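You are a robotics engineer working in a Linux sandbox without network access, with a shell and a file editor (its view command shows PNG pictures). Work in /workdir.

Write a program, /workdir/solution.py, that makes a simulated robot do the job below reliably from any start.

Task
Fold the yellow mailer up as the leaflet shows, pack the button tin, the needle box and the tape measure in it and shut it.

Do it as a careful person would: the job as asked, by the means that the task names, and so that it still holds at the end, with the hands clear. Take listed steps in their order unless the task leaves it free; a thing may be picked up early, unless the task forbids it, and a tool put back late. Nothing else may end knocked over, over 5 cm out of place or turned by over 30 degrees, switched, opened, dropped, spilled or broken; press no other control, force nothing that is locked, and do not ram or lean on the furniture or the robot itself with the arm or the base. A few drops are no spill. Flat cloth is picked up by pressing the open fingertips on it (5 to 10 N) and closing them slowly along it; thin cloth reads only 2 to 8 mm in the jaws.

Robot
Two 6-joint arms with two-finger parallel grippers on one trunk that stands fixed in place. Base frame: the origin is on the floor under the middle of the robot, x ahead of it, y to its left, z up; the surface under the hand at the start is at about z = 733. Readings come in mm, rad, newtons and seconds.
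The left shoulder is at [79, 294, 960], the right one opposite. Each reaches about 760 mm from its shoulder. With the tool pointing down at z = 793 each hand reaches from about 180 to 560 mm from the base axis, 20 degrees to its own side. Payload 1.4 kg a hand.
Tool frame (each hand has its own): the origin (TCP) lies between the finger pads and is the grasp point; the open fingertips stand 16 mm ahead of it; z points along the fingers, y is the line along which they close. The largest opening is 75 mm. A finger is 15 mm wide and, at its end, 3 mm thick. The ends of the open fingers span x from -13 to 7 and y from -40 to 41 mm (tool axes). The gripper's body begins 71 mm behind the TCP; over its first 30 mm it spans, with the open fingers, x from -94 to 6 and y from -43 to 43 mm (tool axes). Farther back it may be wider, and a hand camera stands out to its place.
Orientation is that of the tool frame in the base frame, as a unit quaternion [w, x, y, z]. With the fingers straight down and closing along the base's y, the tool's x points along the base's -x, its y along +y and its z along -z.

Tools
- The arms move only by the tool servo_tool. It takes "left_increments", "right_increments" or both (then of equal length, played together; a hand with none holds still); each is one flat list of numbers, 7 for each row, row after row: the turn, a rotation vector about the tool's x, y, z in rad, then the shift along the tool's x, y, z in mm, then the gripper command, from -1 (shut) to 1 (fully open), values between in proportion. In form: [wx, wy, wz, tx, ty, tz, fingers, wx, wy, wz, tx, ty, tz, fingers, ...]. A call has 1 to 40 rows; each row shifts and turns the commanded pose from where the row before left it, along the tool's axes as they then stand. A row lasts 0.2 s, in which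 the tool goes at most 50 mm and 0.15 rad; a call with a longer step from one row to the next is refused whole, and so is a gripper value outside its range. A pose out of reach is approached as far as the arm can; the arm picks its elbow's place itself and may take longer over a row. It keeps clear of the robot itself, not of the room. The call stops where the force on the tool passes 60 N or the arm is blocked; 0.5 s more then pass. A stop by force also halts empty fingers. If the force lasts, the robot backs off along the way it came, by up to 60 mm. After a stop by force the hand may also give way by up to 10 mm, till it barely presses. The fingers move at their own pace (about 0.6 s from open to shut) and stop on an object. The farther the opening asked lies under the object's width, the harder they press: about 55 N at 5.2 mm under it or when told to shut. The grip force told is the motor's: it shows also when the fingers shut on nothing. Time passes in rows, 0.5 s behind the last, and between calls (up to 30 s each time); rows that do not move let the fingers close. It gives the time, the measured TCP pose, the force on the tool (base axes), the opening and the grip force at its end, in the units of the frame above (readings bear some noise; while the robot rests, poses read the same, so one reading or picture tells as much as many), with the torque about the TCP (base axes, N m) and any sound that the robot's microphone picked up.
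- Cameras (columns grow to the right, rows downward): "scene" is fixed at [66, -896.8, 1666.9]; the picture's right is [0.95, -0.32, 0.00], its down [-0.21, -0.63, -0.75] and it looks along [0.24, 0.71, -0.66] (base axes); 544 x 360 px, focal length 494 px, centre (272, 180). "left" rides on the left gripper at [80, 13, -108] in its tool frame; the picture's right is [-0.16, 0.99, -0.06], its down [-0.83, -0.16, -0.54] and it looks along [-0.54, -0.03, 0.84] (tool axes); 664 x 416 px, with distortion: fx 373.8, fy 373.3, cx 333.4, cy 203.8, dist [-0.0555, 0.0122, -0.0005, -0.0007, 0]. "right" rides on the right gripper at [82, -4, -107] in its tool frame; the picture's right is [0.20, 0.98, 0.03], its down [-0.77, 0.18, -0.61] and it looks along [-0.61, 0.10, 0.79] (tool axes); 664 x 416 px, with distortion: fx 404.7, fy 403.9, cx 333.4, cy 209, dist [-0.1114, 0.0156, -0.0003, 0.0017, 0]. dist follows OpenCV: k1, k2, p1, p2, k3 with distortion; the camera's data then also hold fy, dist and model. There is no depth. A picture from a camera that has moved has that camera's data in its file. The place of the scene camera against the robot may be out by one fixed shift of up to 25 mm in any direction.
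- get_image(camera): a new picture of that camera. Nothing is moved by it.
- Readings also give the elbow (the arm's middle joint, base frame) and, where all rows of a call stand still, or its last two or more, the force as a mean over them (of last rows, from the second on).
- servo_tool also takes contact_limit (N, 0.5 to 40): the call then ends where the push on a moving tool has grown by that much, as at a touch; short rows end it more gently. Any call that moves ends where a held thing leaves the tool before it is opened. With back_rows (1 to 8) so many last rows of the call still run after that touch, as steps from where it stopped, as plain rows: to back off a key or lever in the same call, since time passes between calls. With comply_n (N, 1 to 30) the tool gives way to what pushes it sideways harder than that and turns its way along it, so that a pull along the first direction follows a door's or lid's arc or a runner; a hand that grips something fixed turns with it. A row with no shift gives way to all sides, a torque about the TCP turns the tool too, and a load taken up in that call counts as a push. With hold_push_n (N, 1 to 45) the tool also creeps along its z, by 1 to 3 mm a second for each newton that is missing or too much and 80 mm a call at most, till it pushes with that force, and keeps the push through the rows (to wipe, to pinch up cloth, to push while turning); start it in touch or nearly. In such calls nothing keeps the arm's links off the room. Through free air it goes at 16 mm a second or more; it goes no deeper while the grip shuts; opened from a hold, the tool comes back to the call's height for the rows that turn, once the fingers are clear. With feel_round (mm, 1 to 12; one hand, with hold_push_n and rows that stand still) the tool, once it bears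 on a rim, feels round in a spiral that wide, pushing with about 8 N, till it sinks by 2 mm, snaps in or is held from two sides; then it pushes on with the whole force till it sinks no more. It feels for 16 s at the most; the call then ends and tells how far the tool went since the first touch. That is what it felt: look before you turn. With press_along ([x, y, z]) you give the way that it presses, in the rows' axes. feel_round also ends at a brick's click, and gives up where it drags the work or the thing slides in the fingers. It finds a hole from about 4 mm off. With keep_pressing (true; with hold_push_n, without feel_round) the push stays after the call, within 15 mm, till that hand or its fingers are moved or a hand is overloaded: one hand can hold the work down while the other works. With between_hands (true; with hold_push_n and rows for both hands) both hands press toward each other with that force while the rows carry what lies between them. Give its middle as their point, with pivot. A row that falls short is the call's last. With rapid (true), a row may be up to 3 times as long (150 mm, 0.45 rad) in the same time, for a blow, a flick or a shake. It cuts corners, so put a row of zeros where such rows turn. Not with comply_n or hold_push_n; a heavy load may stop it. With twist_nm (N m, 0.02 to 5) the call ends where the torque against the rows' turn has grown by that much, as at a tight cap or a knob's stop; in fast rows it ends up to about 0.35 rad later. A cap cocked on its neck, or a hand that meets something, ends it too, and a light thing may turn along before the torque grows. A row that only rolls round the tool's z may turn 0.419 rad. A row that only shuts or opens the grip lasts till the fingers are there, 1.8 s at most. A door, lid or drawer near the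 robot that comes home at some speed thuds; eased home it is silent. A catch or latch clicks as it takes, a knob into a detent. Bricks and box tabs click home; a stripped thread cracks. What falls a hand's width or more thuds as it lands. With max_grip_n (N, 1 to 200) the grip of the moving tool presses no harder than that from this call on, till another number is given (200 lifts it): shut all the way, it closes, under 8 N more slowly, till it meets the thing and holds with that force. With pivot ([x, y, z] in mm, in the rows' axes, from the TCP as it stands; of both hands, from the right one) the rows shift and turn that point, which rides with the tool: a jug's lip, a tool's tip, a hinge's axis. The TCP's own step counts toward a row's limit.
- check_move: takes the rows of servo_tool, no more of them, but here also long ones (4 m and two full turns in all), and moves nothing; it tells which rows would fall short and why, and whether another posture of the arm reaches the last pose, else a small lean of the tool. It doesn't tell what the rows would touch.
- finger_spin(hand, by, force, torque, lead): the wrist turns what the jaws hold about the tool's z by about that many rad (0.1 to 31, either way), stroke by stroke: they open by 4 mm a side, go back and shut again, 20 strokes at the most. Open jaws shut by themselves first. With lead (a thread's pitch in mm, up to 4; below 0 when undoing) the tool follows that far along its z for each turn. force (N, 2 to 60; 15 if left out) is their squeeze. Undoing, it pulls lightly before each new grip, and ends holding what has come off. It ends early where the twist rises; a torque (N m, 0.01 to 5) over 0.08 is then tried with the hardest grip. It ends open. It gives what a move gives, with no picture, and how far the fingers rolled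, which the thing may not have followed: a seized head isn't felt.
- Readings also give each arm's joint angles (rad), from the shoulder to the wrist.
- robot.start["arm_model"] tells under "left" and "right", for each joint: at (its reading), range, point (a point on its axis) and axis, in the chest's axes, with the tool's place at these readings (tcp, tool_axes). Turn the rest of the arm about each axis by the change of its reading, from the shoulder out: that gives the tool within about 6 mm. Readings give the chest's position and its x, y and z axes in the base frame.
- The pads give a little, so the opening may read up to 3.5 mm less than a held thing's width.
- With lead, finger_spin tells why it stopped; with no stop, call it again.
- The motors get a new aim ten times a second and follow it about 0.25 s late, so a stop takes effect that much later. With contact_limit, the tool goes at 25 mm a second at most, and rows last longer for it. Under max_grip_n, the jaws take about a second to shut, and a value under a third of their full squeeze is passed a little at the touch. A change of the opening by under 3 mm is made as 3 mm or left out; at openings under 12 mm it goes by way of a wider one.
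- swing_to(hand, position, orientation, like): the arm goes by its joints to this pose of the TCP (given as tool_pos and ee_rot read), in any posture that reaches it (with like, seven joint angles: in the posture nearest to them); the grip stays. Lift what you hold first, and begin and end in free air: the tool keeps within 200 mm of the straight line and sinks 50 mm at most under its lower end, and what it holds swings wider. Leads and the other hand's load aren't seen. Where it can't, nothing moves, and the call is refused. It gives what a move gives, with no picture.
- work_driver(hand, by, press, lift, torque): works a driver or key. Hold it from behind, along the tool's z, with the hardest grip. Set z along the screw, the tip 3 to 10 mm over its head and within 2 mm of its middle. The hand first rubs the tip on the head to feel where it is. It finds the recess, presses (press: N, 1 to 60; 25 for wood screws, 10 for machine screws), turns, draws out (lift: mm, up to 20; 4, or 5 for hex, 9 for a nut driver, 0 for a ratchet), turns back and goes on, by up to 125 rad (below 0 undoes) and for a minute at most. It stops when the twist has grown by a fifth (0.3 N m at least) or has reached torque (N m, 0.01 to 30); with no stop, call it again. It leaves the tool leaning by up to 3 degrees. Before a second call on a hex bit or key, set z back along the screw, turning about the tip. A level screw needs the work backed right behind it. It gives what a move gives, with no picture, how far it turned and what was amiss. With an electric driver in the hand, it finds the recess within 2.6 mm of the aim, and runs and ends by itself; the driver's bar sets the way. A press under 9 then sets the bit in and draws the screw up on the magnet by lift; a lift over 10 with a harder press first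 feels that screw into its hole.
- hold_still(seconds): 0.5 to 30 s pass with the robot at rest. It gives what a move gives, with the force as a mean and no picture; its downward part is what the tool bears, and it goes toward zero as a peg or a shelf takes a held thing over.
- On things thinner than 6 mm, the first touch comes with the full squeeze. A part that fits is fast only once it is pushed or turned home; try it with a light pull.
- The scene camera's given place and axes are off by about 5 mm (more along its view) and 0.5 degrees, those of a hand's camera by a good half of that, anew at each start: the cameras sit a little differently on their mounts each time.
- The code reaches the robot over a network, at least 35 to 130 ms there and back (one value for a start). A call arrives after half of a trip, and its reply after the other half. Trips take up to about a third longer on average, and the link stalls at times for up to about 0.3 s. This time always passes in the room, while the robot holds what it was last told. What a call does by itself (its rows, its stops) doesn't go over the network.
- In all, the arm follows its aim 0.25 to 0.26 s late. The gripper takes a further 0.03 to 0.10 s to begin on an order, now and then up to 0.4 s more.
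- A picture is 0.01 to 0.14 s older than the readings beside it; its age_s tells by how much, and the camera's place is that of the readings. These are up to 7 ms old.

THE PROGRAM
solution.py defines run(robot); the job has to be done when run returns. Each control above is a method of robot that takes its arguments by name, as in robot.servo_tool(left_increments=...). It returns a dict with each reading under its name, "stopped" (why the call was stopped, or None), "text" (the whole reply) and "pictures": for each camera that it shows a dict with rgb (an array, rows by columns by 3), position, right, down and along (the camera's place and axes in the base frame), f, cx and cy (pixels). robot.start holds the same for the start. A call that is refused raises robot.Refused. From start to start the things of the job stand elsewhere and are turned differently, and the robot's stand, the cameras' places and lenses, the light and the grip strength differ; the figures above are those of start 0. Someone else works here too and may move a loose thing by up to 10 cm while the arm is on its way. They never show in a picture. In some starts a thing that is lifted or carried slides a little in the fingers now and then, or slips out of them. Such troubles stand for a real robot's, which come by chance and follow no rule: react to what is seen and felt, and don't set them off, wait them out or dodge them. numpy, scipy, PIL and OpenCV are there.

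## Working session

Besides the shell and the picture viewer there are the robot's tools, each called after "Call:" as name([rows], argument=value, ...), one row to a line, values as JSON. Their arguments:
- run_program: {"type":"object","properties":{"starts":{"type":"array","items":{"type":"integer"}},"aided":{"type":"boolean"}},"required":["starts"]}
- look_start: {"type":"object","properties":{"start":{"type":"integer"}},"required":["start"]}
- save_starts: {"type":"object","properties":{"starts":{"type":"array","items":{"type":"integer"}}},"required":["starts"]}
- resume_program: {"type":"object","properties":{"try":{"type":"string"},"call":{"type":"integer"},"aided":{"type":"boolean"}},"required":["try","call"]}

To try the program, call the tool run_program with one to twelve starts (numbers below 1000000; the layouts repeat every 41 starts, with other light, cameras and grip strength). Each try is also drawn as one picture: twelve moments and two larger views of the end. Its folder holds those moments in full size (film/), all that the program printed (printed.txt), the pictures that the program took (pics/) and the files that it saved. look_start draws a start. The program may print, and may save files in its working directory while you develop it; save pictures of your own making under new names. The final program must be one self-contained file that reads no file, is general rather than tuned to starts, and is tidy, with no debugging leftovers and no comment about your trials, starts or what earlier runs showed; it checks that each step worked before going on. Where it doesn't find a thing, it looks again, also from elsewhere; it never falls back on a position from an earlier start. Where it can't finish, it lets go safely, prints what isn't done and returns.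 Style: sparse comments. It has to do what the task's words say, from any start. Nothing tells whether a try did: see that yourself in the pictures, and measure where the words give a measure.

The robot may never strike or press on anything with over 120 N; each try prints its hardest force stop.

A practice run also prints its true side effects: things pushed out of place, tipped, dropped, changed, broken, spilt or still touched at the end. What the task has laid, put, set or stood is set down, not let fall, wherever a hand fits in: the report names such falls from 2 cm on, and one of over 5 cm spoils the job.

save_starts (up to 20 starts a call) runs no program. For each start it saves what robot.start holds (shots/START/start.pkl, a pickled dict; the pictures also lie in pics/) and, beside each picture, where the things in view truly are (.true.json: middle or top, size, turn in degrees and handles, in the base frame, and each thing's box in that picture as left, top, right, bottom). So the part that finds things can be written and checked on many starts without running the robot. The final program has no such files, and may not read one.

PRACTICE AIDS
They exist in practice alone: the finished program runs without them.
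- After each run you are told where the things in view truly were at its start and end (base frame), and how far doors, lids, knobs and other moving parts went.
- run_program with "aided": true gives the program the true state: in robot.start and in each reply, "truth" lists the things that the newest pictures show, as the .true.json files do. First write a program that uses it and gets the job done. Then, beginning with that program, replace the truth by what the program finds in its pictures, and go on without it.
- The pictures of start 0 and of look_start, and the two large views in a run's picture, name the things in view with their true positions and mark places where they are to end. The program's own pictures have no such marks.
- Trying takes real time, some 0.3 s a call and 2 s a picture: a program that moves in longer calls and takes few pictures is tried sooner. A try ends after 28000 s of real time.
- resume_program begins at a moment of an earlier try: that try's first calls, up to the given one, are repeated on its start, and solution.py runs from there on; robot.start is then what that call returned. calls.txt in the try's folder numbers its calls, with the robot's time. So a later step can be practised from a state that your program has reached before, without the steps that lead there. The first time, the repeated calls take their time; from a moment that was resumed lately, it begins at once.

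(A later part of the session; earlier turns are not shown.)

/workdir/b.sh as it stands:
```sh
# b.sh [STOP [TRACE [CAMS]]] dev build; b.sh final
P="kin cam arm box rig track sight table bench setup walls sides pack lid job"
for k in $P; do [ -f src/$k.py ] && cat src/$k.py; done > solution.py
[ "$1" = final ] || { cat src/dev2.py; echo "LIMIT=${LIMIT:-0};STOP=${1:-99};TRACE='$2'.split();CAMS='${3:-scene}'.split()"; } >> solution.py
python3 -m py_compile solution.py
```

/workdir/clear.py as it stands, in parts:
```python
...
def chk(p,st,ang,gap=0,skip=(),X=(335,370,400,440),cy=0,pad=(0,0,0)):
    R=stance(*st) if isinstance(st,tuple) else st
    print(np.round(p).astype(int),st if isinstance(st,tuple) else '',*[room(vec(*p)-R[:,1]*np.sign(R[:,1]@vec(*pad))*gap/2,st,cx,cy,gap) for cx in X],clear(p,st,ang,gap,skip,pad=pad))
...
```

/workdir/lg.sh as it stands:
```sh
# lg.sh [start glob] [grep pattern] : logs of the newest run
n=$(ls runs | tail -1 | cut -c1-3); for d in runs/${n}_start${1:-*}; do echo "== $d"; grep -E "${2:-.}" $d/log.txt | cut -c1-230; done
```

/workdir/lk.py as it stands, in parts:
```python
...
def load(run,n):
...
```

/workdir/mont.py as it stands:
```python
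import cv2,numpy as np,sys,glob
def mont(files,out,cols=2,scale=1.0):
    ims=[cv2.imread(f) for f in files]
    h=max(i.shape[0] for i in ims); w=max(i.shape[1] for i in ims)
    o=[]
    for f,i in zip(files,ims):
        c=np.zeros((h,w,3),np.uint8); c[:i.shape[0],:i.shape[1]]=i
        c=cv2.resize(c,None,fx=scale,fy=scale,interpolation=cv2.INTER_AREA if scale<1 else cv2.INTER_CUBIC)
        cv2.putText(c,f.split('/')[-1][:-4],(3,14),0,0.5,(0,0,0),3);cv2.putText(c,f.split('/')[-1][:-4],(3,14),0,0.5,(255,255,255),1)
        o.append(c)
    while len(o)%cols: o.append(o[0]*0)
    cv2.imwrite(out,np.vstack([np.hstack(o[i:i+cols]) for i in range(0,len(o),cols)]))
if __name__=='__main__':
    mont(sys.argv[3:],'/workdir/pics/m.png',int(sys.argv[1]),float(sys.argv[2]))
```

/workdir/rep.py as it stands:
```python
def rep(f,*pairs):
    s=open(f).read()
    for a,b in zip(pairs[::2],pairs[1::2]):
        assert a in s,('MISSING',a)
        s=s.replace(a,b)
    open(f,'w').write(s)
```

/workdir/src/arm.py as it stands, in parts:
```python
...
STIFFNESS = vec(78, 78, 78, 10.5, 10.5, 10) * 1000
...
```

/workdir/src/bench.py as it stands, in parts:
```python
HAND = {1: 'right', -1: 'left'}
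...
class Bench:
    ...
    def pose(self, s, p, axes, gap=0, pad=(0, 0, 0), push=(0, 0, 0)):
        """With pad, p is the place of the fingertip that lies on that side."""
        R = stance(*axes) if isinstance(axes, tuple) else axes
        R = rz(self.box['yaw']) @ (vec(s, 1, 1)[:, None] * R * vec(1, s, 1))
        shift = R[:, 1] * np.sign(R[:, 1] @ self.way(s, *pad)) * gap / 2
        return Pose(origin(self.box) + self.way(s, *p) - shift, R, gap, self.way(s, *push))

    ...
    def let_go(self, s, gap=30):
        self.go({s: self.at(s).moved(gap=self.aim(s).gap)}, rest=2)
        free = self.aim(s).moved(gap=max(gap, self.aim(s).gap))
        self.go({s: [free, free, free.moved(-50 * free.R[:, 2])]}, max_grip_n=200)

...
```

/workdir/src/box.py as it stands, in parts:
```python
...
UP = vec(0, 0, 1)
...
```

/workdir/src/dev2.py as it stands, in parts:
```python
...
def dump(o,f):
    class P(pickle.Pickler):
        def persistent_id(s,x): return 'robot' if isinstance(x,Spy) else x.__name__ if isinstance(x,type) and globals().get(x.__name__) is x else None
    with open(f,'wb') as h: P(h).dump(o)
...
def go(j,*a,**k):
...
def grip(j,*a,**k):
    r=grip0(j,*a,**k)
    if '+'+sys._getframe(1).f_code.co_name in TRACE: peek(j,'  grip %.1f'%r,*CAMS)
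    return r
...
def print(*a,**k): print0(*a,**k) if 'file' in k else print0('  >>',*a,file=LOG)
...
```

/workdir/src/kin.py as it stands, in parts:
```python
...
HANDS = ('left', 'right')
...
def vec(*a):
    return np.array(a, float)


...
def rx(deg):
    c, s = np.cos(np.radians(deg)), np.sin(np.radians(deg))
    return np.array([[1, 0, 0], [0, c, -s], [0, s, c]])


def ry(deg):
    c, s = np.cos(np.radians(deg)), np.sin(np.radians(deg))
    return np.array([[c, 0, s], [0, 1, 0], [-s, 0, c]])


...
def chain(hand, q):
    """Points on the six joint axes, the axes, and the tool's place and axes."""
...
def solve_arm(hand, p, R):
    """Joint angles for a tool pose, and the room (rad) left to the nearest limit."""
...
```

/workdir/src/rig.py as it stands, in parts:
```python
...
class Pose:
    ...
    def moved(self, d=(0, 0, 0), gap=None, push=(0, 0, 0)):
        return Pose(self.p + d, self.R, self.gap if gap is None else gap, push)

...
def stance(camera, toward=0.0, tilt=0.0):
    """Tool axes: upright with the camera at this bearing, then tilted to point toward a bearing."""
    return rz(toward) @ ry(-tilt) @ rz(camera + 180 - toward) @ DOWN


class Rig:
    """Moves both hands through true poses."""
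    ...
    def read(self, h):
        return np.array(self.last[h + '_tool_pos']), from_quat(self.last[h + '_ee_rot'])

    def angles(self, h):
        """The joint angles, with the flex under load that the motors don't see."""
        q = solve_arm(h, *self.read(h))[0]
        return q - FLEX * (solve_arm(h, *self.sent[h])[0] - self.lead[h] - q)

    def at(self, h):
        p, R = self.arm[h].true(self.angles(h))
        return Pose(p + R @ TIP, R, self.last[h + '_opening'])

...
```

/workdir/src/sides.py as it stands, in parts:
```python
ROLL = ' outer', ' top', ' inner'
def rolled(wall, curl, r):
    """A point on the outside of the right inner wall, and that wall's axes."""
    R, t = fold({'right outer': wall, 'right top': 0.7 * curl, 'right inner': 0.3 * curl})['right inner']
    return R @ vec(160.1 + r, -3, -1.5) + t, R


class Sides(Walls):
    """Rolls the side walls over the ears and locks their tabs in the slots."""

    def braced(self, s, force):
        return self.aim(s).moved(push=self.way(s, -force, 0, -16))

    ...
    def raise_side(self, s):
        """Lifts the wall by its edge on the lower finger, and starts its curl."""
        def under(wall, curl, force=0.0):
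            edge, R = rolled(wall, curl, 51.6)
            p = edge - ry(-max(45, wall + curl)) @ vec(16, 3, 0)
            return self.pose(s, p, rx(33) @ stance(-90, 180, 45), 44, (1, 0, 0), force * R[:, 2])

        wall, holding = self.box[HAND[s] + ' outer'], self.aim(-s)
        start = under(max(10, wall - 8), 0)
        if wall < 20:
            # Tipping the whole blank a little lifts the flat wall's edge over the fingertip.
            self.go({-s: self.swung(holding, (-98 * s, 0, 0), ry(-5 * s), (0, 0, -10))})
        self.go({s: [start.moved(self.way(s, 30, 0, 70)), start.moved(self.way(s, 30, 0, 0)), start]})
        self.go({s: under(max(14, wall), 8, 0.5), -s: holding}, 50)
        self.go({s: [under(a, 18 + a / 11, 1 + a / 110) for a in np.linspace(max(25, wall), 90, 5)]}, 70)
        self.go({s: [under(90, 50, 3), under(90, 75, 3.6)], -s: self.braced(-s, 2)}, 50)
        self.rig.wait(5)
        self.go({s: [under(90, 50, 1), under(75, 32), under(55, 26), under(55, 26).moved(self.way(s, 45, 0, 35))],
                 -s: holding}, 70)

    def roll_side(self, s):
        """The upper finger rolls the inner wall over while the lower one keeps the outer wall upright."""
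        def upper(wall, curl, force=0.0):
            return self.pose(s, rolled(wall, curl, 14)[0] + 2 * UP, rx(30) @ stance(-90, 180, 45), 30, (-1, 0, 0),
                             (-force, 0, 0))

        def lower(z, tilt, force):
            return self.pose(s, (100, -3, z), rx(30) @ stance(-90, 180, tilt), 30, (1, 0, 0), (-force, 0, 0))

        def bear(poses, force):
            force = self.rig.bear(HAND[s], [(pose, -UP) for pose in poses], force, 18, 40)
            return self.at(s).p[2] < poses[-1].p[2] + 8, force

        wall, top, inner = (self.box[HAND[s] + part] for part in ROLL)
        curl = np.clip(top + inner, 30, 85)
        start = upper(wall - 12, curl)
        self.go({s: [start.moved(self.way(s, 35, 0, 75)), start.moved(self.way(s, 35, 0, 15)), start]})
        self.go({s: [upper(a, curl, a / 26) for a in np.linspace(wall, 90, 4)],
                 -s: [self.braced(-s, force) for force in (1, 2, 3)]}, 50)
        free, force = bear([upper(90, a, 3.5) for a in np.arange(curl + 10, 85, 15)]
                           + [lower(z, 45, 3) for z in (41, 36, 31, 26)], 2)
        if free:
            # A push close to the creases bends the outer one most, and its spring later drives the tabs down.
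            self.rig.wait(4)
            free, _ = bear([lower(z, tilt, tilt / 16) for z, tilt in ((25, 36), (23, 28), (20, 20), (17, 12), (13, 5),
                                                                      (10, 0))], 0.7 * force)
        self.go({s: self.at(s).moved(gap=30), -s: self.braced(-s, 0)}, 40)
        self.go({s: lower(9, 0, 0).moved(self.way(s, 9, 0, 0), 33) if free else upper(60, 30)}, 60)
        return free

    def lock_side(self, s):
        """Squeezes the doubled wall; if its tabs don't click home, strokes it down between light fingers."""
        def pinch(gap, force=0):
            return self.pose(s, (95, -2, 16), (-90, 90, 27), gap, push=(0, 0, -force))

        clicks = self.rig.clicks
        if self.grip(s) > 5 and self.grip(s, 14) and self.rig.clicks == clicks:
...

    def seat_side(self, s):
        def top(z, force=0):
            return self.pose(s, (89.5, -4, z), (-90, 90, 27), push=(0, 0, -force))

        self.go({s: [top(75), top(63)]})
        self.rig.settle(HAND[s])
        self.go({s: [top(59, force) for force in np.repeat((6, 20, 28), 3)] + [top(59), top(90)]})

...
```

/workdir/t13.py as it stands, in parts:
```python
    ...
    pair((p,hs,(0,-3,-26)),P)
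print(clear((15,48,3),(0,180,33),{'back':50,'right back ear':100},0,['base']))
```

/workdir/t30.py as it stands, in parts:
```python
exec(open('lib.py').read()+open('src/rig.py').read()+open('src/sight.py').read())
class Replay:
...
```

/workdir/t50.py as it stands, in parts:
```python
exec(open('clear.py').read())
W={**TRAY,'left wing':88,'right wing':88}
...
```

```bash
cd /workdir && sh lg.sh | sed -E 's/err\([-0-9,]*\) //' | cut -c1-130 | tail -n +81 | grep -vE "roll_side\+1[67]" | head -50; grep -n "def search" -A32 src/track.py
```

```text
 632  709s     bear: Rt=57 r e(3,5,1) P(-3,0,-2) g30 l e(4,0,2) P(3,0,-16) g2
 635  710s     bear: Ri=68 r e(3,5,4) P(-3,0,-2) g30 l e(4,0,2) P(3,0,-16) g2
 638  711s     bear: Ri=75 r e(3,5,6) P(-3,0,-3) g30 l e(4,0,2) P(3,0,-16) g2
 641  711s     bear: Rt=54 Ri=80 r e(2,6,9) P(-3,0,-5) g30 l e(4,0,2) P(3,0,-16) g2
 644  712s     bear: r e(2,6,9) P(-3,0,-7) g30 l e(4,0,2) P(3,0,-16) g2
 647  713s     bear: RfE=89 r e(2,7,9) P(-3,0,-9) g30 l e(4,0,2) P(3,0,-16) g2
 650  714s     bear: Rt=57 r e(1,7,9) P(-3,0,-11) g31 l e(4,0,2) P(3,0,-16) g2
 653  715s     bear: r e(1,6,8) P(-3,0,-14) g31 l e(4,0,2) P(3,0,-16) g2
      bear 15.6
 656  716s   roll_side+26.0: Rt=59 Ri=77 l e(2,-1,1) P(0,0,-16) g2
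  ! 657 ['stopped in row 3 (right hand): the held thing left the tool; the commanded pose is now the measured one']
 660  720s   roll_side+27.0: Ro=52 Rt=54 Ri=61 RfE=84 l e(4,0,2) P(0,0,-16) g2
 664  725s fold_side 352 0.85: Ro=~54 Rt=54~74 Ri=61~41 box(407,-4,-89) l e(4,0,2) P(0,0,-16) g2
 688  736s     bear: r e(3,6,2) P(-3,0,-2) g30 l e(3,0,2) P(3,0,-16) g2
 691  737s     bear: Ri=65 r e(3,7,5) P(-3,0,-2) g30 l e(3,0,2) P(3,0,-16) g2
 694  737s     bear: Ri=73 r e(2,7,8) P(-3,0,-4) g30 l e(3,0,2) P(3,0,-16) g2
 697  738s     bear: Ri=82 RfE=89 r e(1,8,9) P(-3,0,-6) g30 l e(3,0,2) P(3,0,-16) g2
 700  739s     bear: r e(1,8,9) P(-3,0,-8) g30 l e(3,0,2) P(3,0,-16) g2
 703  740s     bear: Rt=57 r e(1,9,9) P(-3,0,-10) g30 l e(3,0,2) P(3,0,-16) g2
 706  741s     bear: r e(1,8,9) P(-3,0,-12) g30 l e(3,0,2) P(3,0,-16) g2
 709  742s     bear: Rt=59 r e(1,9,8) P(-3,0,-15) g30 l e(3,0,2) P(3,0,-16) g2
      bear 16.7
 712  743s   roll_side+26.0: Ri=77 l e(1,-1,1) P(0,0,-16) g2
  ! 713 ['stopped in row 3 (right hand): the held thing left the tool; the commanded pose is now the measured one']
 716  746s   roll_side+27.0: Ro=52 Rt=53 Ri=62 RfE=84 l e(4,0,3) P(0,0,-16) g2
 720  751s fold_side 362 0.87: b=92 Ro=~54 Rt=53~68 Ri=62~47 box(408,-5,-88) l e(4,0,3) P(0,0,-16) g2
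 744  763s     bear: r e(5,7,3) P(-3,0,-2) g30 l e(4,-1,2) P(3,0,-16) g2
 747  764s     bear: Ri=65 r e(5,7,7) P(-3,0,-3) g30 l e(4,0,2) P(3,0,-16) g2
 750  764s     bear: Rt=47 Ri=72 RfE=88 r e(4,8,11) P(-3,0,-4) g30 l e(4,0,2) P(3,0,-16) g2
 753  766s     bear: Ro=85 Ri=88 r e(3,8,11) P(-3,0,-7) g29 l e(4,0,2) P(3,0,-16) g2
 756  767s     bear: r e(3,9,11) P(-3,0,-10) g29 l e(4,0,2) P(3,0,-16) g2
 759  767s     bear: r e(3,9,11) P(-3,0,-13) g29 l e(4,0,2) P(3,0,-16) g2
 762  768s     bear: Rt=50 r e(3,8,11) P(-3,0,-15) g29 l e(4,0,2) P(3,0,-16) g2
 765  769s     bear: Rt=52 Ri=84 r e(3,8,11) P(-3,0,-18) g29 l e(4,0,2) P(3,0,-16) g2
      bear 18.0
 768  771s   roll_side+26.0: Ri=82 l e(4,-1,1) P(0,0,-16) g2
 771  773s   roll_side+27.0: Ro=52 Ri=63 RfE=85 LbE=85 tilt1 l e(11,-4,1) P(0,0,-16) g2
 775  778s fold_side 374 0.88: Ro=~53 Rt=52~59 Ri=63~53 box(409,-13,-86) tilt1 l e(11,-4,1) P(0,0,-16) g2
 799  790s     bear: Rt=63 r e(13,10,5) P(-3,0,-2) g30 l e(5,1,2) P(3,0,-16) g2
 802  790s     bear: r e(13,10,10) P(-3,0,-3) g30 l e(5,1,2) P(3,0,-16) g2
 805  791s     bear: Rt=66 RfE=91 r e(13,11,14) P(-3,0,-6) g30 l e(4,1,2) P(3,0,-16) g2
 808  792s     bear: Ro=90 Ri=61 r e(12,12,20) P(-3,0,-10) g30 l e(4,1,2) P(3,0,-16) g2
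 811  793s     bear: r e(11,12,20) P(-3,0,-15) g30 l e(4,1,2) P(3,0,-16) g2
 814  794s     bear: r e(12,8,16) P(-3,0,-18) g30 l e(4,1,2) P(3,0,-16) g2
      bear 18.0
 817  796s   roll_side+26.0: l e(4,-2,1) P(0,0,-16) g2
 820  797s   roll_side+27.0: l e(4,-2,1) P(0,0,-16) g2
 824  802s fold_side 341 0.71: Ro=~79 Rt=65~87 Ri=61~87 box(412,-5,-87) l e(4,-2,1) P(0,0,-16) g2
 848  813s     bear: r e(15,8,5) P(-3,0,-2) g30 l e(1,1,2) P(3,0,-16) g2
 851  814s     bear: r e(15,8,10) P(-3,0,-3) g30 l e(0,1,2) P(3,0,-16) g2
116:def search(views, state, ranges):
117-    """Tries the named creases through their ranges, all together and then one by one."""
118-    trials = [{**state, **{name: low + t * (high - low) for name, (low, high) in ranges.items()}}
119-              for t in np.linspace(0, 1, 25 * (len(ranges) > 1))]
120-    state = max([dict(state)] + trials, key=lambda trial: likeness(views, trial, 5))
121-    for _ in range(min(len(ranges), 2)):
122-        for name, (low, high) in ranges.items():
123-            state[name] = max(np.arange(low, high + 0.1, 2.5), key=lambda a: likeness(views, {**state, name: a}, 5))
124-    return state
125-
126-
127-def refine(views, state, spread, wobble=(0.7, 0.25), radii=(10, 7, 5, 3, 2.5, 2.5)):
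128-    """Fits the named values and the cameras' poses to the edges; gives them with their covariance."""
129-    names = list(spread)
130-    prior = np.r_[list(spread.values()), np.tile(np.repeat(wobble, 3), len(views))]
131-    x = np.zeros(len(prior))
132-
133-    def unpack(x):
134-        moved = {**state, **{k: state[k] + d for k, d in zip(names, x)}}
135-        return moved, [view.nudged(d) for view, d in zip(views, x[len(names):].reshape(-1, 6))]
136-
137-    def misses(x):
138-        moved, cameras = unpack(x)
139-        panels = frames(moved)
140-        return np.concatenate([((cameras[i].project(carry(panels, owner, flat))[0] - goal) * normal).sum(1)
141-                               for i, flat, owner, goal, normal in found] + [[]])
142-
143-    for radius in radii:
144-        moved, cameras = unpack(x)
145-        found, expected = [], 1
146-        for i, view in enumerate(cameras):
147-            flat, owner, uv, normal, kind = shown_edges(view, frames(moved))
148-            if len(uv):
```

```bash
cd /workdir && cat pv.py; ls runs/102_start0/pics | sed -n '1,6p'; python3 pv.py 102_start0 3 0.62 448 469 478 493 504 531 534 546 597
```

```text
# pv.py RUN cols scale call... : pictures taken at these calls -> pics/m.png
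import sys,glob
from mont import mont
run=sorted(glob.glob(f'runs/{sys.argv[1]}*'))[0]
calls=[int(l.split()[0]) for l in open(run+'/calls.txt') if 'get_image' in l];pics=sorted(glob.glob(run+'/pics/*.png'),key=lambda f:int(f.split('/')[-1].split('_')[0]))
of=dict(zip(calls[::-1],pics[::-1]));mont([of[int(n)] for n in sys.argv[4:]],'pics/m.png',int(sys.argv[2]),float(sys.argv[3]))
1001_scene.json
1001_scene.png
1002_right.json
1002_right.png
1004_scene.json
1004_scene.png
```

View /workdir/pics/m.png

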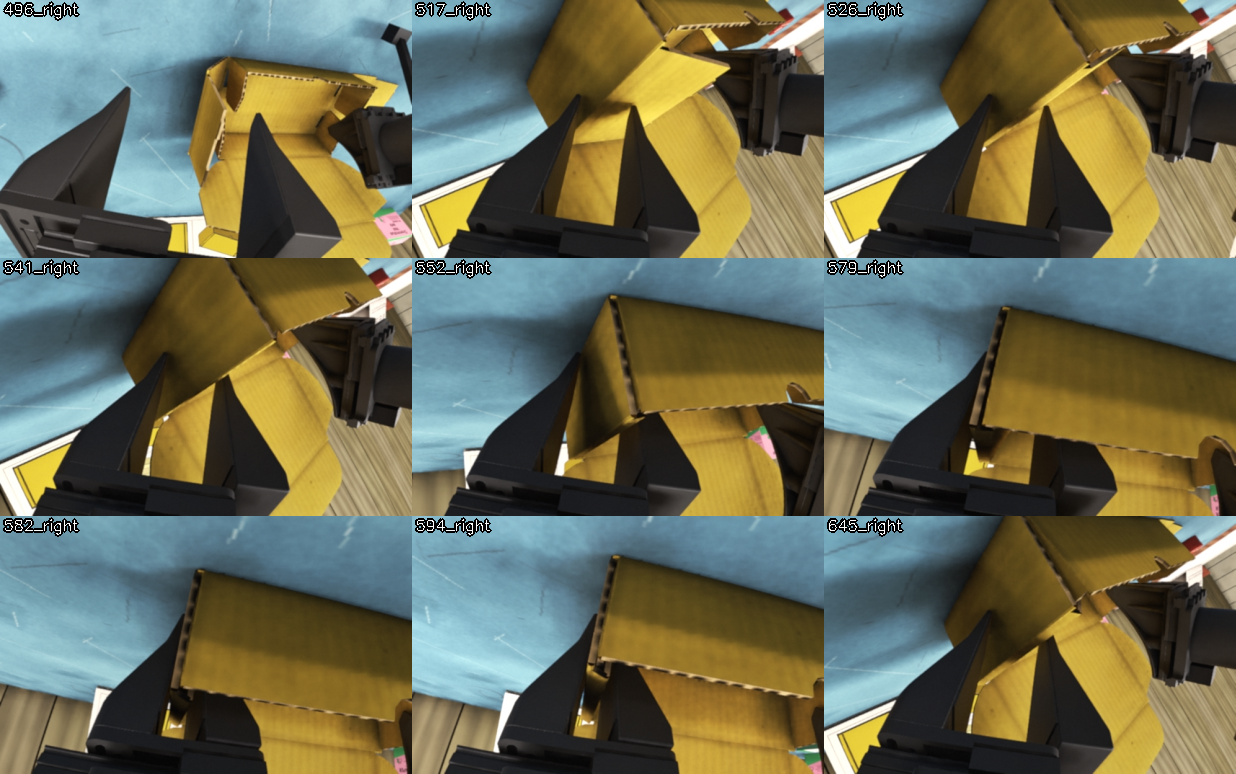

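```bash
cd /workdir
python3 - <<'E'
from rep import rep
s=open('src/sides.py').read()
a=s.index('    def roll_side'); b=s.index('    def seat_side')
s=s[:a]+'''    def roll_side(self, s):
        """The upper finger rolls the inner wall over while the lower one keeps the outer wall upright."""
        def upper(wall, curl, force=0.0):
            return self.pose(s, rolled(wall, curl, 18)[0] + 2 * UP, astride(40), 34, (-1, 0, 0), (-force, 0, 0))

        def lower(z, tilt, gap):
            return self.pose(s, (100, -3, z), astride(tilt), gap, (1, 0, 0), (-tilt / 14, 0, 0))

        wall, top, inner = (self.box[HAND[s] + part] for part in ROLL)
        curl = np.clip(top + inner, 30, 80)
        start = upper(wall - 12, curl)
        self.go({s: [start.moved(self.way(s, 35, 0, 75)), start.moved(self.way(s, 35, 0, 15)), start]})
        self.go({s: [upper(a, curl, a / 30) for a in np.linspace(wall, 90, 4)],
                 -s: [self.braced(-s, force) for force in (0, 1, 2)]}, 50)
        way = [upper(90, a, 3) for a in np.arange(curl + 15, 80, 15)] + [lower(*step) for step in (
            (40, 40, 34), (33, 38, 34), (27, 33, 34), (23, 25, 34), (19, 16, 34), (14, 7, 30), (10, 0, 30))]
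        self.rig.bear(HAND[s], [(pose, -UP) for pose in way], 3, 14, 40)
        down = self.at(s).p[2] < way[-1].p[2] + 10
        self.go({s: self.at(s).moved(gap=30), -s: self.braced(-s, 0)}, 40)
        if not down:
            self.grip(s, 50)
            self.go({s: upper(60, 30).moved(gap=50)}, 60)
        return down

    def lock_side(self, s):
        """Closes the doubled wall in small steps, so that its tabs come to rest over their slots and drop in."""
        clicks = self.rig.clicks
        self.go({s: self.pose(s, (93, -3, 10), astride(0), 30)}, 40, rest=1)
        for gap in np.arange(13, 7, -0.7):
            self.grip(s, gap + 4)
            self.grip(s, gap)
            if self.rig.clicks > clicks:
                break
        self.let_go(s, 35)

'''+s[b:]
open('src/sides.py','w').write(s)
rep('src/sides.py','''    return R @ vec(160.1 + r, -3, -1.5) + t, R
''','''    return R @ vec(160.1 + r, -3, -1.5) + t, R


def astride(tilt):
    """Tool axes with the pads along the right wall, pointing in by this tilt and leaning away from the lid."""
    return ry(tilt) @ stance(-90, 90, 27)
''',"0.7 * curl, 'right inner': 0.3 * curl","0.8 * curl, 'right inner': 0.2 * curl","rx(33) @ stance(-90, 180, 45), 44","astride(45), 44",
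"under(90, 75, 3.6)","under(90, 80, 3.6)",
'''                 -s: holding}, 70)
''','''                 -s: holding}, 70)
        self.box.update({HAND[s] + part: a for part, a in zip(ROLL, (52, 42, 3))})
''')
rep('src/rig.py','''    def angles(self, h):''','''    def wound(self, h):
        """The commanded pose, as the motors' effort tells it."""
        q = solve_arm(h, *self.read(h))[0]
        P, A, p, _ = chain(h, q)
        effort = np.cross(A, p - P) @ self.last[h + '_force'] + 1000 * A @ self.last[h + '_wrist_torque']
        return chain(h, q - effort / STIFFNESS)[2:]

    def angles(self, h):''')
open('src/dev2.py','a').write('''hear0=Rig.hear;W=[]
def hear(g,r):
    hear0(g,r);W.append({h:(g.read(h),g.sent[h],r[h+'_force'],r[h+'_wrist_torque'],sys._getframe(1).f_code.co_name,g.robot.n,r['stopped']) for h in HANDS});len(W)%5 or pickle.dump(W,open('W.pkl','wb'))
Rig.hear=hear
''')
exec(open('clear.py').read())
ang={'front':82,'back':90,'right back ear':89,'right front ear':90}
exec(open('src/sides.py').read().split('class ')[0])
for w,c in((10,0),(90,80)):
    p=rolled(w,c,51.6)[0]-ry(-max(45,w+c))@vec(16,3,0)
    chk(p,astride(45),{**ang,'right outer':w,'right top':.8*c,'right inner':.2*c},44,X=(385,405,430),pad=(1,0,0))
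for z,t,c in((40,40,88),(27,33,120),(19,16,142),(10,0,156)):
    chk((100,-3,z),astride(t),{**ang,'right outer':90,'right top':min(.8*c,85),'right inner':c-min(.8*c,85)},34,X=(385,405,430),pad=(1,0,0))
print(astride(45))
E
sh b.sh; python3 dry.py 397 | cut -c1-900; LIMIT=150 sh b.sh -2 "+bear +lock_side" "right"
```

```text
[199  -6   8]    30:2    35:2    41:2  {'right inner/fin': 0}
[57 -6 67]    34:2    39:2    45:2  {'right inner/fin': -2}
[100  -3  40]    33:2    37:2    44:2  {'right outer/fin': -1, 'right inner/fin': -1, 'right back ear/fin': 6, 'right front ear/fin': 2, 'right wing/fin': 6}
[100  -3  27]    35:2    40:2    46:2  {'right outer/fin': -1, 'right inner/fin': -2, 'right back ear/fin': 5, 'right front ear/fin': 2, 'right wing/fin': 6}
[100  -3  19]    43:2    48:2    54:2  {'lid/fin': 6, 'right outer/fin': 0, 'right inner/fin': -1, 'right back ear/fin': 4, 'right front ear/fin': 3, 'right wing/fin': 6}
[100  -3  10]    54:2    58:2    64:2  {'base/fin': 4, 'lid/fin': 7, 'right outer/fin': 0, 'right top/fin': 0, 'right inner/fin': 3, 'right back ear/fin': 3, 'right front ear/fin': 3, 'right wing/fin': 6}
[[-0.3 -0.7 -0.6]
 [-0.9  0.   0.5]
 [-0.3  0.7 -0.6]]
<crease_back_ear> <crease_back_ear> <raise_back> <start_front> <raise_front> <sweep_front_ear> <sweep_front_ear> <fold_side> <fold_side> end ; 
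```

Call:
resume_program(try="100_start0", call=384, aided=true)

```text
start 0: the program ran to its end; ended at 714 s after 152 calls; force stops 0; side effects: mk box left back ear is still touched; mk box right inner is still touched; picture: runs/103_start0/film.png
truly, at the start (base frame, mm): yellow mailer middle [418.0, -3.0, 735.0], turned -28.0 degrees; button tin middle [293.0, 209.0, 746.0], turned -171.0 degrees; yellow mailer inside top [420.0, 1.0, 736.0], turned -28.0 degrees; needle box middle [635.0, 321.0, 744.0], turned 172.0 degrees; tape measure middle [477.0, -244.0, 743.0], turned -159.0 degrees; yellow mailer left lid wing middle [404.0, 200.0, 735.0], turned to 0.0 degrees (shut 90.0, open 0.0); yellow mailer left back ear middle [351.0, 129.0, 735.0], turned to 0.0 degrees (shut 90.0, open 0.0); yellow mailer left wall top middle [279.0, 70.0, 735.0], turned to 0.0 degrees (shut 90.0, open 0.0); yellow mailer left inner wall middle [252.0, 84.0, 735.0], turned to 0.0 degrees (shut 90.0, open 0.0); yellow mailer left outer wall middle [306.0, 56.0, 735.0], turned to -0.0 degrees (shut 90.0, open 0.0); yellow mailer front wall middle [378.0, -79.0, 735.0], turned to 0.0 degrees (shut 90.0, open 0.0); yellow mailer left front ear middle [271.0, -22.0, 735.0], turned to -0.0 degrees (shut 90.0, open 0.0); yellow mailer lid middle [498.0, 149.0, 735.0], turned to -0.0 degrees (shut 90.0, open 0.0); yellow mailer back wall middle [458.0, 74.0, 735.0], turned to -0.0 degrees (shut 90.0, open 0.0); yellow mailer tuck flap middle [536.0, 221.0, 735.0], turned to -0.0 degrees (shut 90.0, open 0.0); yellow mailer right front ear middle [485.0, -135.0, 735.0], turned to -0.0 degrees (shut 90.0, open 0.0)
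truly, at the end (base frame, mm): yellow mailer middle [412.0, -2.0, 735.0], turned -86.0 degrees; needle box middle [635.0, 321.0, 744.0], turned 172.0 degrees; tape measure middle [396.0, -388.0, 743.0], turned 178.0 degrees; yellow mailer left back ear middle [438.0, 96.0, 760.0], turned to 87.3 degrees (shut 90.0, open 0.0); yellow mailer right outer wall middle [419.0, -100.0, 763.0], turned to 89.6 degrees (shut 90.0, open 0.0); yellow mailer right inner wall middle [418.0, -93.0, 764.0], turned to 101.4 degrees (shut 90.0, open 0.0); yellow mailer right front ear middle [382.0, -99.0, 764.0], turned to 89.6 degrees (shut 90.0, open 0.0); yellow mailer right wall top middle [418.0, -97.0, 791.0], turned to 77.6 degrees (shut 90.0, open 0.0); yellow mailer left outer wall middle [403.0, 124.0, 735.0], turned to 0.7 degrees (shut 90.0, open 0.0); yellow mailer left front ear middle [369.0, 89.0, 764.0], turned to 93.5 degrees (shut 90.0, open 0.0); yellow mailer left wall top middle [401.0, 154.0, 736.0], turned to -0.0 degrees (shut 90.0, open 0.0); yellow mailer left lid wing middle [462.0, 109.0, 849.0], turned to 0.0 degrees (shut 90.0, open 0.0); yellow mailer left inner wall middle [399.0, 185.0, 736.0], turned to 0.0 degrees (shut 90.0, open 0.0); yellow mailer back wall middle [470.0, 2.0, 762.0], turned to 91.3 degrees (shut 90.0, open 0.0); yellow mailer front wall middle [350.0, -6.0, 762.0], turned to 83.5 degrees (shut 90.0, open 0.0); yellow mailer right lid wing middle [476.0, -105.0, 849.0], turned to 0.0 degrees (shut 90.0, open 0.0)
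truly, parts that move: yellow mailer left lid wing turns from 90 (shut) to 0 (open) degrees: 0 at the start, 0 to 0 on the way, 0 at the end; yellow mailer left back ear turns from 90 (shut) to 0 (open) degrees: 0 at the start, 0 to 91.4 on the way, 87.3 at the end; yellow mailer left wall top turns from 90 (shut) to 0 (open) degrees: 0 at the start, 0 to 0 on the way, -0 at the end; yellow mailer left inner wall turns from 90 (shut) to 0 (open) degrees: 0 at the start, 0 to 0 on the way, 0 at the end; yellow mailer left outer wall turns from 90 (shut) to 0 (open) degrees: -0 at the start, -0 to 4.4 on the way, 0.7 at the end; yellow mailer front wall turns from 90 (shut) to 0 (open) degrees: 0 at the start, 0 to 84.6 on the way, 83.5 at the end; yellow mailer left front ear turns from 90 (shut) to 0 (open) degrees: -0 at the start, -0 to 93.7 on the way, 93.5 at the end; yellow mailer lid turns from 90 (shut) to 0 (open) degrees: -0 at the start, -1.1 to -0 on the way, -1 at the end
```

```bash
cd /workdir; sh lg.sh | sed -E 's/err\([-0-9,]*\) //' | cut -c1-130 | head -70; python3 - <<'E'
import pickle,glob
exec(open('solution.py').read().split('import pickle')[0])
np.set_printoptions(precision=2,suppress=True,linewidth=200)
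W=pickle.load(open(sorted(glob.glob('runs/*/W.pkl'))[-1],'rb'))
for h in HANDS:
    D=[];E=[];Dp=[]
    for w in W:
        rd,st,F,T,fn,n,stop=w[h];q=solve_arm(h,*rd)[0];P,A,p,_=chain(h,q)
        E.append(np.cross(A,p-P)@F+1000*A@T);D.append(solve_arm(h,*st)[0]-q);Dp.append(chain(h,q-E[-1]/STIFFNESS)[2]-st[0])
    D=np.degrees(D);E=np.degrees(-np.array(E)/STIFFNESS)
    for j in range(6):
        k=np.polyfit(E[:,j],D[:,j],1);print(h,j,'sd',D[:,j].std().round(2),'fit',k,'res',(D[:,j]-np.polyval(k,E[:,j])).std().round(2))
    print(np.mean(Dp,0),np.std(Dp,0))
E
```

```text
== runs/103_start0
resumed /workdir/ck2/0_316.7_173.3_899.9_347.0_-95.9_809.1_570.7.pkl [316.7 173.3 899.6 346.9 -96.  809.2 570.7]
 389  576s look_round 909 0.89: b=~39 box(405,-2,-90) err(1,1,0)
 396  587s fold_side 329 0.73: b=90 Ro=~-1 Rt=~-0 Ri=~2 box(406,-3,-89) l e(2,1,1) P(0,0,-16) g2
 406  611s fold_side 295 0.71: Ro=~54 Rt=45~27 Ri=2~19 box(402,-1,-89) l e(0,0,1) P(0,0,-16) g2
 410  619s     bear: Ro=90 Rt=48 RbE=91 r e(-5,1,8) P(-3,0,-3) g33 l e(1,-1,1) P(2,0,-16) g2
 412  619s     bear: RbE=98 r e(-3,6,14) P(-3,0,-5) g33 l e(-2,1,1) P(2,0,-16) g2
 414  620s     bear: RbE=112 r e(-2,7,21) P(-3,0,-8) g33 l e(-2,1,1) P(2,0,-16) g2
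 416  621s     bear: r e(-1,7,25) P(-3,0,-13) g33 l e(-2,1,1) P(2,0,-16) g2
 418  622s     bear: Rt=85 Ri=59 RbE=92 RfE=93 r e(-1,6,-1) P(-2,0,-14) g34 l e(-7,3,1) P(2,0,-16) g2
 420  623s     bear: Rt=91 Ri=66 RbE=90 RfE=90 r e(-1,-7,-12) P(-2,0,-14) g34 l e(-5,3,1) P(2,0,-16) g2
 422  624s     bear: Ri=70 r e(1,-12,-14) P(-1,0,-11) g34 l e(-5,3,1) P(2,0,-16) g2
 424  626s     bear: f=85 r e(-3,-11,-10) P(0,0,-7) g30 l e(-5,3,1) P(2,0,-16) g2
 426  627s     bear: r e(-3,-11,-4) P(0,0,-4) g30 l e(-5,3,1) P(2,0,-16) g2
 428  627s     bear: Ri=68 r e(-3,-7,-2) P(0,0,-2) g30 l e(-5,3,1) P(2,0,-16) g2
 430  628s     bear: r e(-2,-6,-2) P(0,0,-1) g30 l e(-5,3,1) P(2,0,-16) g2
 432  629s     bear: r e(-2,-6,-3) P(0,0,0) g30 l e(-5,3,1) P(2,0,-16) g2
 434  630s     bear: l e(-5,3,1) P(2,0,-16) g2
      bear 0.0
 437  632s   lock_side+3.0: LbE=87 r e(-7,0,-2) P(0,0,0) g30 l e(-3,2,1) P(0,0,-16) g2
  ! 438 ['stopped in row 1 (right hand): the held thing left the tool; the commanded pose is now the measured one']
 440  635s   grip 17.4: Rt=70 Ri=104 l e(-4,1,1) P(0,0,-16) g2
 442  636s   grip 12.4: Ri=107 l e(-4,1,1) P(0,0,-16) g2
 444  638s   grip 16.3: l e(-4,1,1) P(0,0,-16) g2
 446  644s   grip 12.6: l e(-3,1,1) P(0,0,-16) g2
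 448  645s   grip 15.6: l e(-3,1,1) P(0,0,-16) g2
  ! 449 ['stopped in row 2 (right hand): the held thing left the tool; the commanded pose is now the measured one']
 451  649s   grip 12.7: Rt=74 Ri=105 l e(-2,1,1) P(0,0,-16) g2
 453  650s   grip 15.7: r e(6,-4,-2) P(0,0,0) g16 l e(-2,1,1) P(0,0,-16) g2
 455  651s   grip 10.9: l e(-1,1,1) P(0,0,-16) g2
 457  653s   grip 13.9: l e(-1,1,1) P(0,0,-16) g2
 459  654s   grip 10.3: l e(-1,1,1) P(0,0,-16) g2
 461  656s   grip 13.3: l e(-1,1,1) P(0,0,-16) g2
 463  657s   grip 9.8: l e(-1,1,1) P(0,0,-16) g2
 465  658s   grip 13.0: l e(-1,1,1) P(0,0,-16) g2
 467  660s   grip 9.7: l e(-1,1,0) P(0,0,-16) g2
 469  661s   grip 12.7: l e(-1,1,0) P(0,0,-16) g2
 471  663s   grip 9.6: Rt=76 l e(-1,1,0) P(0,0,-16) g2
 473  665s   grip 11.6: Ri=103 l e(-1,1,0) P(0,0,-16) g2
 475  666s   grip 9.2: l e(-1,1,0) P(0,0,-16) g2
 481  673s fold_side 354 0.76: Ro=~79 Rt=77~88 Ri=~87 box(413,1,-86) l e(-1,0,0) P(0,0,-16) g2
 485  680s     bear: r e(3,-11,-7) P(-3,0,-3) g34 l e(-2,1,0) P(2,0,-16) g2
 487  681s     bear: Ri=102 r e(3,-10,-2) P(-3,0,-1) g34 l e(-2,1,0) P(2,0,-16) g2
 489  682s     bear: r e(2,-7,-1) P(-2,0,-1) g34 l e(-2,1,0) P(2,0,-16) g2
 491  683s     bear: r e(2,-5,0) P(-2,0,-1) g34 l e(-2,1,0) P(2,0,-16) g2
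 493  684s     bear: r e(2,-3,-2) P(-1,0,-1) g34 l e(-2,1,0) P(2,0,-16) g2
 495  685s     bear: r e(1,-3,-2) P(0,0,0) g30 l e(-2,1,0) P(2,0,-16) g2
 497  686s     bear: l e(-2,1,0) P(2,0,-16) g2
      bear 0.0
 500  688s   lock_side+3.0: r e(5,-5,-2) P(0,0,0) g30 l e(-1,1,0) P(0,0,-16) g2
 502  690s   grip 16.8: r e(5,-6,-1) P(0,0,0) g17 l e(-1,1,0) P(0,0,-16) g2
 504  691s   grip 12.8: r e(5,-5,-1) P(0,0,0) g13 l e(-1,1,0) P(0,0,-16) g2
 506  693s   grip 15.8: r e(5,-6,-1) P(0,0,0) g16 l e(-1,1,0) P(0,0,-16) g2
 508  694s   grip 11.8: l e(-1,1,0) P(0,0,-16) g2
 510  695s   grip 15.8: r e(5,-5,0) P(0,0,0) g16 l e(-1,1,0) P(0,0,-16) g2
 512  697s   grip 11.8: l e(-1,1,0) P(0,0,-16) g2
 514  698s   grip 14.8: l e(-1,1,0) P(0,0,-16) g2
 516  700s   grip 10.8: l e(-1,1,0) P(0,0,-16) g2
 518  701s   grip 13.8: l e(-1,1,0) P(0,0,-16) g2
 520  702s   grip 9.8: l e(-1,1,0) P(0,0,-16) g2
 522  704s   grip 13.9: l e(-1,1,0) P(0,0,-16) g2
 524  706s   grip 9.8: l e(-1,1,0) P(0,0,-16) g2
 526  707s   grip 13.0: l e(-1,1,0) P(0,0,-16) g2
 528  709s   grip 9.2: l e(-1,1,0) P(0,0,-16) g2
 530  710s   grip 12.4: l e(-1,1,0) P(0,0,-16) g2
 532  712s   grip 8.6: l e(-1,0,0) P(0,0,-16) g2
LIMIT
 536  714s end: box(413,1,-86) l e(-1,0,0) P(0,0,-16) g2
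real 308s
left 0 sd 0.3 fit [ 0.59 -0.01] res 0.23
left 1 sd 1.26 fit [0.71 1.6 ] res 0.72
left 2 sd 0.69 fit [0.61 0.81] res 0.38
left 3 sd 3.21 fit [0.54 4.98] res 1.97
left 4 sd 1.69 fit [ 0.47 -2.14] res 1.31
left 5 sd 0.23 fit [ 0.19 -0.35] res 0.21
[-0.85 -3.85  1.52] [15.55  8.66 11.79]
right 0 sd 0.47 fit [0.97 0.11] res 0.29
right 1 sd 1.07 fit [0.97 0.01] res 0.44
right 2 sd 0.56 fit [0.65 0.01] res 0.42
right 3 sd 1.6 fit [0.39 0.04] res 1.34
right 4 sd 1.1 fit [0.6  0.24] res 0.65
right 5 sd 0.51 fit [ 0.49 -0.08] res 0.44
[ 0.71 -0.56  0.37] [9.73 7.33 5.54]
```

```bash
cd /workdir && cat > w1.py <<'E'
import pickle,glob
exec(open('solution.py').read().split('import pickle')[0])
np.set_printoptions(precision=1,suppress=True,linewidth=200)
W=pickle.load(open(sorted(glob.glob('runs/*/W.pkl'))[-1],'rb'))
for h,ns in (('left',(386,390,394,404,421,435,438,439,447,449,450,460)),('right',(386,394,404,409,415,421,431,435,438,439,447,449,450,479))):
    for w in W:
        rd,st,F,T,fn,n,stop=w[h];q=solve_arm(h,*rd)[0];P,A,p,_=chain(h,q)
        E=np.cross(A,p-P)@F+1000*A@T;D=solve_arm(h,*st)[0]-q
        if n in ns: print(h[0],n,fn,'D',np.degrees(D),'E',np.degrees(-E/STIFFNESS),'F',np.array(F),rd[0],'STOP' if stop else '')
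E
python3 w1.py
```

```text
l 386 send D [-0.1 -0.   0.2 -0.3 -0.4  0. ] E [-0.2 -0.1 -0.3 -1.4  0.4 -0.2] F [-1.4 -0.3 -0.1] [318.5 172.5 900.2] 
l 390 send D [ 0.   0.5 -0.8  0.3  0.3  0.2] E [  0.   -0.6  -1.7 -10.8  -0.2   1.4] F [-7.5  4.2  0.2] [450.7  90.6 847.5] 
l 394 send D [ 0.2  4.9  3.2 12.  -4.2 -0.2] E [ 0.1  4.5  2.5 12.1 -6.1 -0.4] F [-1.7  1.3 15.7] [420.5  91.  763.8] 
l 404 send D [-0.   5.   2.5 12.  -4.9 -0.7] E [ 0.2  4.4  2.2 11.1 -5.8 -0.4] F [-2.1  1.9 15.8] [419.7  91.7 763.8] 
l 421 send D [ 0.9  4.7  2.1 10.9 -7.  -0.5] E [ 0.6  4.4  2.5 12.  -6.5 -0.8] F [ 0.   2.1 14.8] [421.7  94.6 763.9] 
l 435 send D [ 0.3  4.7  2.5 12.4 -5.3 -0.8] E [ 0.4  4.4  2.6 11.9 -6.2 -0.3] F [-0.2  1.5 15.2] [421.5  94.6 763.3] 
l 438 send D [ 0.5  5.1  2.6 15.2 -7.4 -0.9] E [ 0.3  0.   0.1  0.1 -0.9  0.2] F [0.9 0.5 0. ] [432.3  94.2 774.7] STOP
l 439 send D [ 0.3  5.   2.4 12.  -5.  -0.6] E [ 0.5  4.7  2.8 13.5 -6.5 -1.5] F [ 0.   1.7 15.4] [420.3  94.8 763.1] 
l 447 send D [ 0.2  5.   2.5 11.7 -4.8 -0.7] E [ 0.4  4.4  3.  13.6 -5.7 -1.3] F [ 1.2  0.7 13.5] [419.9  93.9 763.2] 
l 449 send D [ 0.4  5.2  2.5 14.7 -6.7 -0.6] E [ 0.5  0.1  0.3  1.3 -1.1 -0.6] F [ 1.6  0.6 -0.4] [430.2  93.5 773.5] STOP
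l 450 send D [ 0.2  5.   2.5 11.9 -4.5 -0.5] E [ 0.6  4.8  2.6 13.  -7.1 -0.9] F [-0.9  2.6 16.6] [420.1  93.  763.1] 
l 460 send D [ 0.2  5.   2.5 11.9 -4.6 -0.5] E [ 0.8  4.5  2.6 12.4 -7.4 -0.4] F [ 0.3  2.6 15.3] [420.   92.7 763.1] 
r 386 send D [-0.3 -0.2 -0.4  0.4  0.4 -0.3] E [-0.2 -0.4 -0.8 -2.6 -0.2  0.5] F [-2.4 -0.2 -1.6] [ 316.8 -178.   901.1] 
r 394 send D [-0.3 -0.3 -0.4  0.4  0.4 -0.2] E [-0.1 -0.  -0.2 -1.2  0.4  0.1] F [-1.1 -0.2  0. ] [ 316.9 -177.9  901. ] 
r 404 send D [-0.2  0.1 -0.2  0.2  0.1 -0.9] E [ 0.2 -0.2 -0.7 -3.8 -1.   0.6] F [-2.7 -2.1 -0.2] [ 316.7 -178.6  898.8] 
r 409 send D [0.9 1.6 0.4 0.4 1.5 0.1] E [ 0.3  1.7 -0.5 -2.4  4.  -0.5] F [-7.  -5.1 10.1] [394.3 -98.9 807.6] 
r 415 send D [ 2.3  6.2  2.   5.7  7.7 -2.4] E [ 2.   6.2  1.8  4.6  7.6 -2.1] F [ -7.9 -12.7  28.9] [396.5 -97.8 801.3] 
r 421 send D [ 0.1  1.5  0.6  4.8  1.3 -1.1] E [ 0.3  0.8  0.7  2.6 -0.4 -0.2] F [ 1.3 -0.5  2.4] [379.7 -94.6 750.9] 
r 431 send D [-0.1  0.1  0.2 -1.1  1.2 -0.2] E [-0.2 -0.2 -0.7 -3.5  0.8  0.1] F [-2.6 -1.   0.9] [387.5 -88.3 751.6] 
r 435 send D [-0.   0.3 -0.1 -0.2 -0.2 -0.1] E [ 0.3 -0.1 -0.7 -3.3 -0.8  0.6] F [-1.9 -2.4  1.3] [386.7 -86.9 751.4] 
r 438 send D [-0.3 -0.6  0.2  0.6  1.1 -1. ] E [-0.3  0.   0.   0.3  0.9 -0.2] F [-0.5  0.8  0. ] [392.6 -93.4 752.7] STOP
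r 439 send D [-0.1 -0.6 -0.  -0.2  0.7 -0.1] E [-0.4 -0.   0.3  1.6  1.7 -0.5] F [ 0.5  1.9 -0.9] [389.3 -99.  751.1] 
r 447 send D [ 0.1 -0.6 -0.  -0.1  0.4  0. ] E [-0.2 -0.1  0.2  1.5  1.  -0.3] F [ 0.8  1.4 -1.3] [ 390.9 -100.6  751.3] 
r 449 send D [-0.1 -0.5 -0.   0.7  0.4  0.1] E [ 0.1  0.5  0.2  0.1 -0.8  0.5] F [ 0.1 -0.6  1.9] [393.1 -97.5 752.4] STOP
r 450 send D [ 0.1 -0.4 -0.1 -0.2  0.3  0.1] E [-0.2 -0.2  0.3  2.2  0.7 -0.2] F [ 1.4  1.5 -2.1] [ 390.5 -101.2  751.8] 
r 479 send D [-0.  -0.6  0.4 -0.8 -0.5 -0.2] E [-0.3 -0.1 -0.6 -3.1  0.7 -0.5] F [-2.7  0.7  0.1] [ 313.8 -179.6  902.4] 
```

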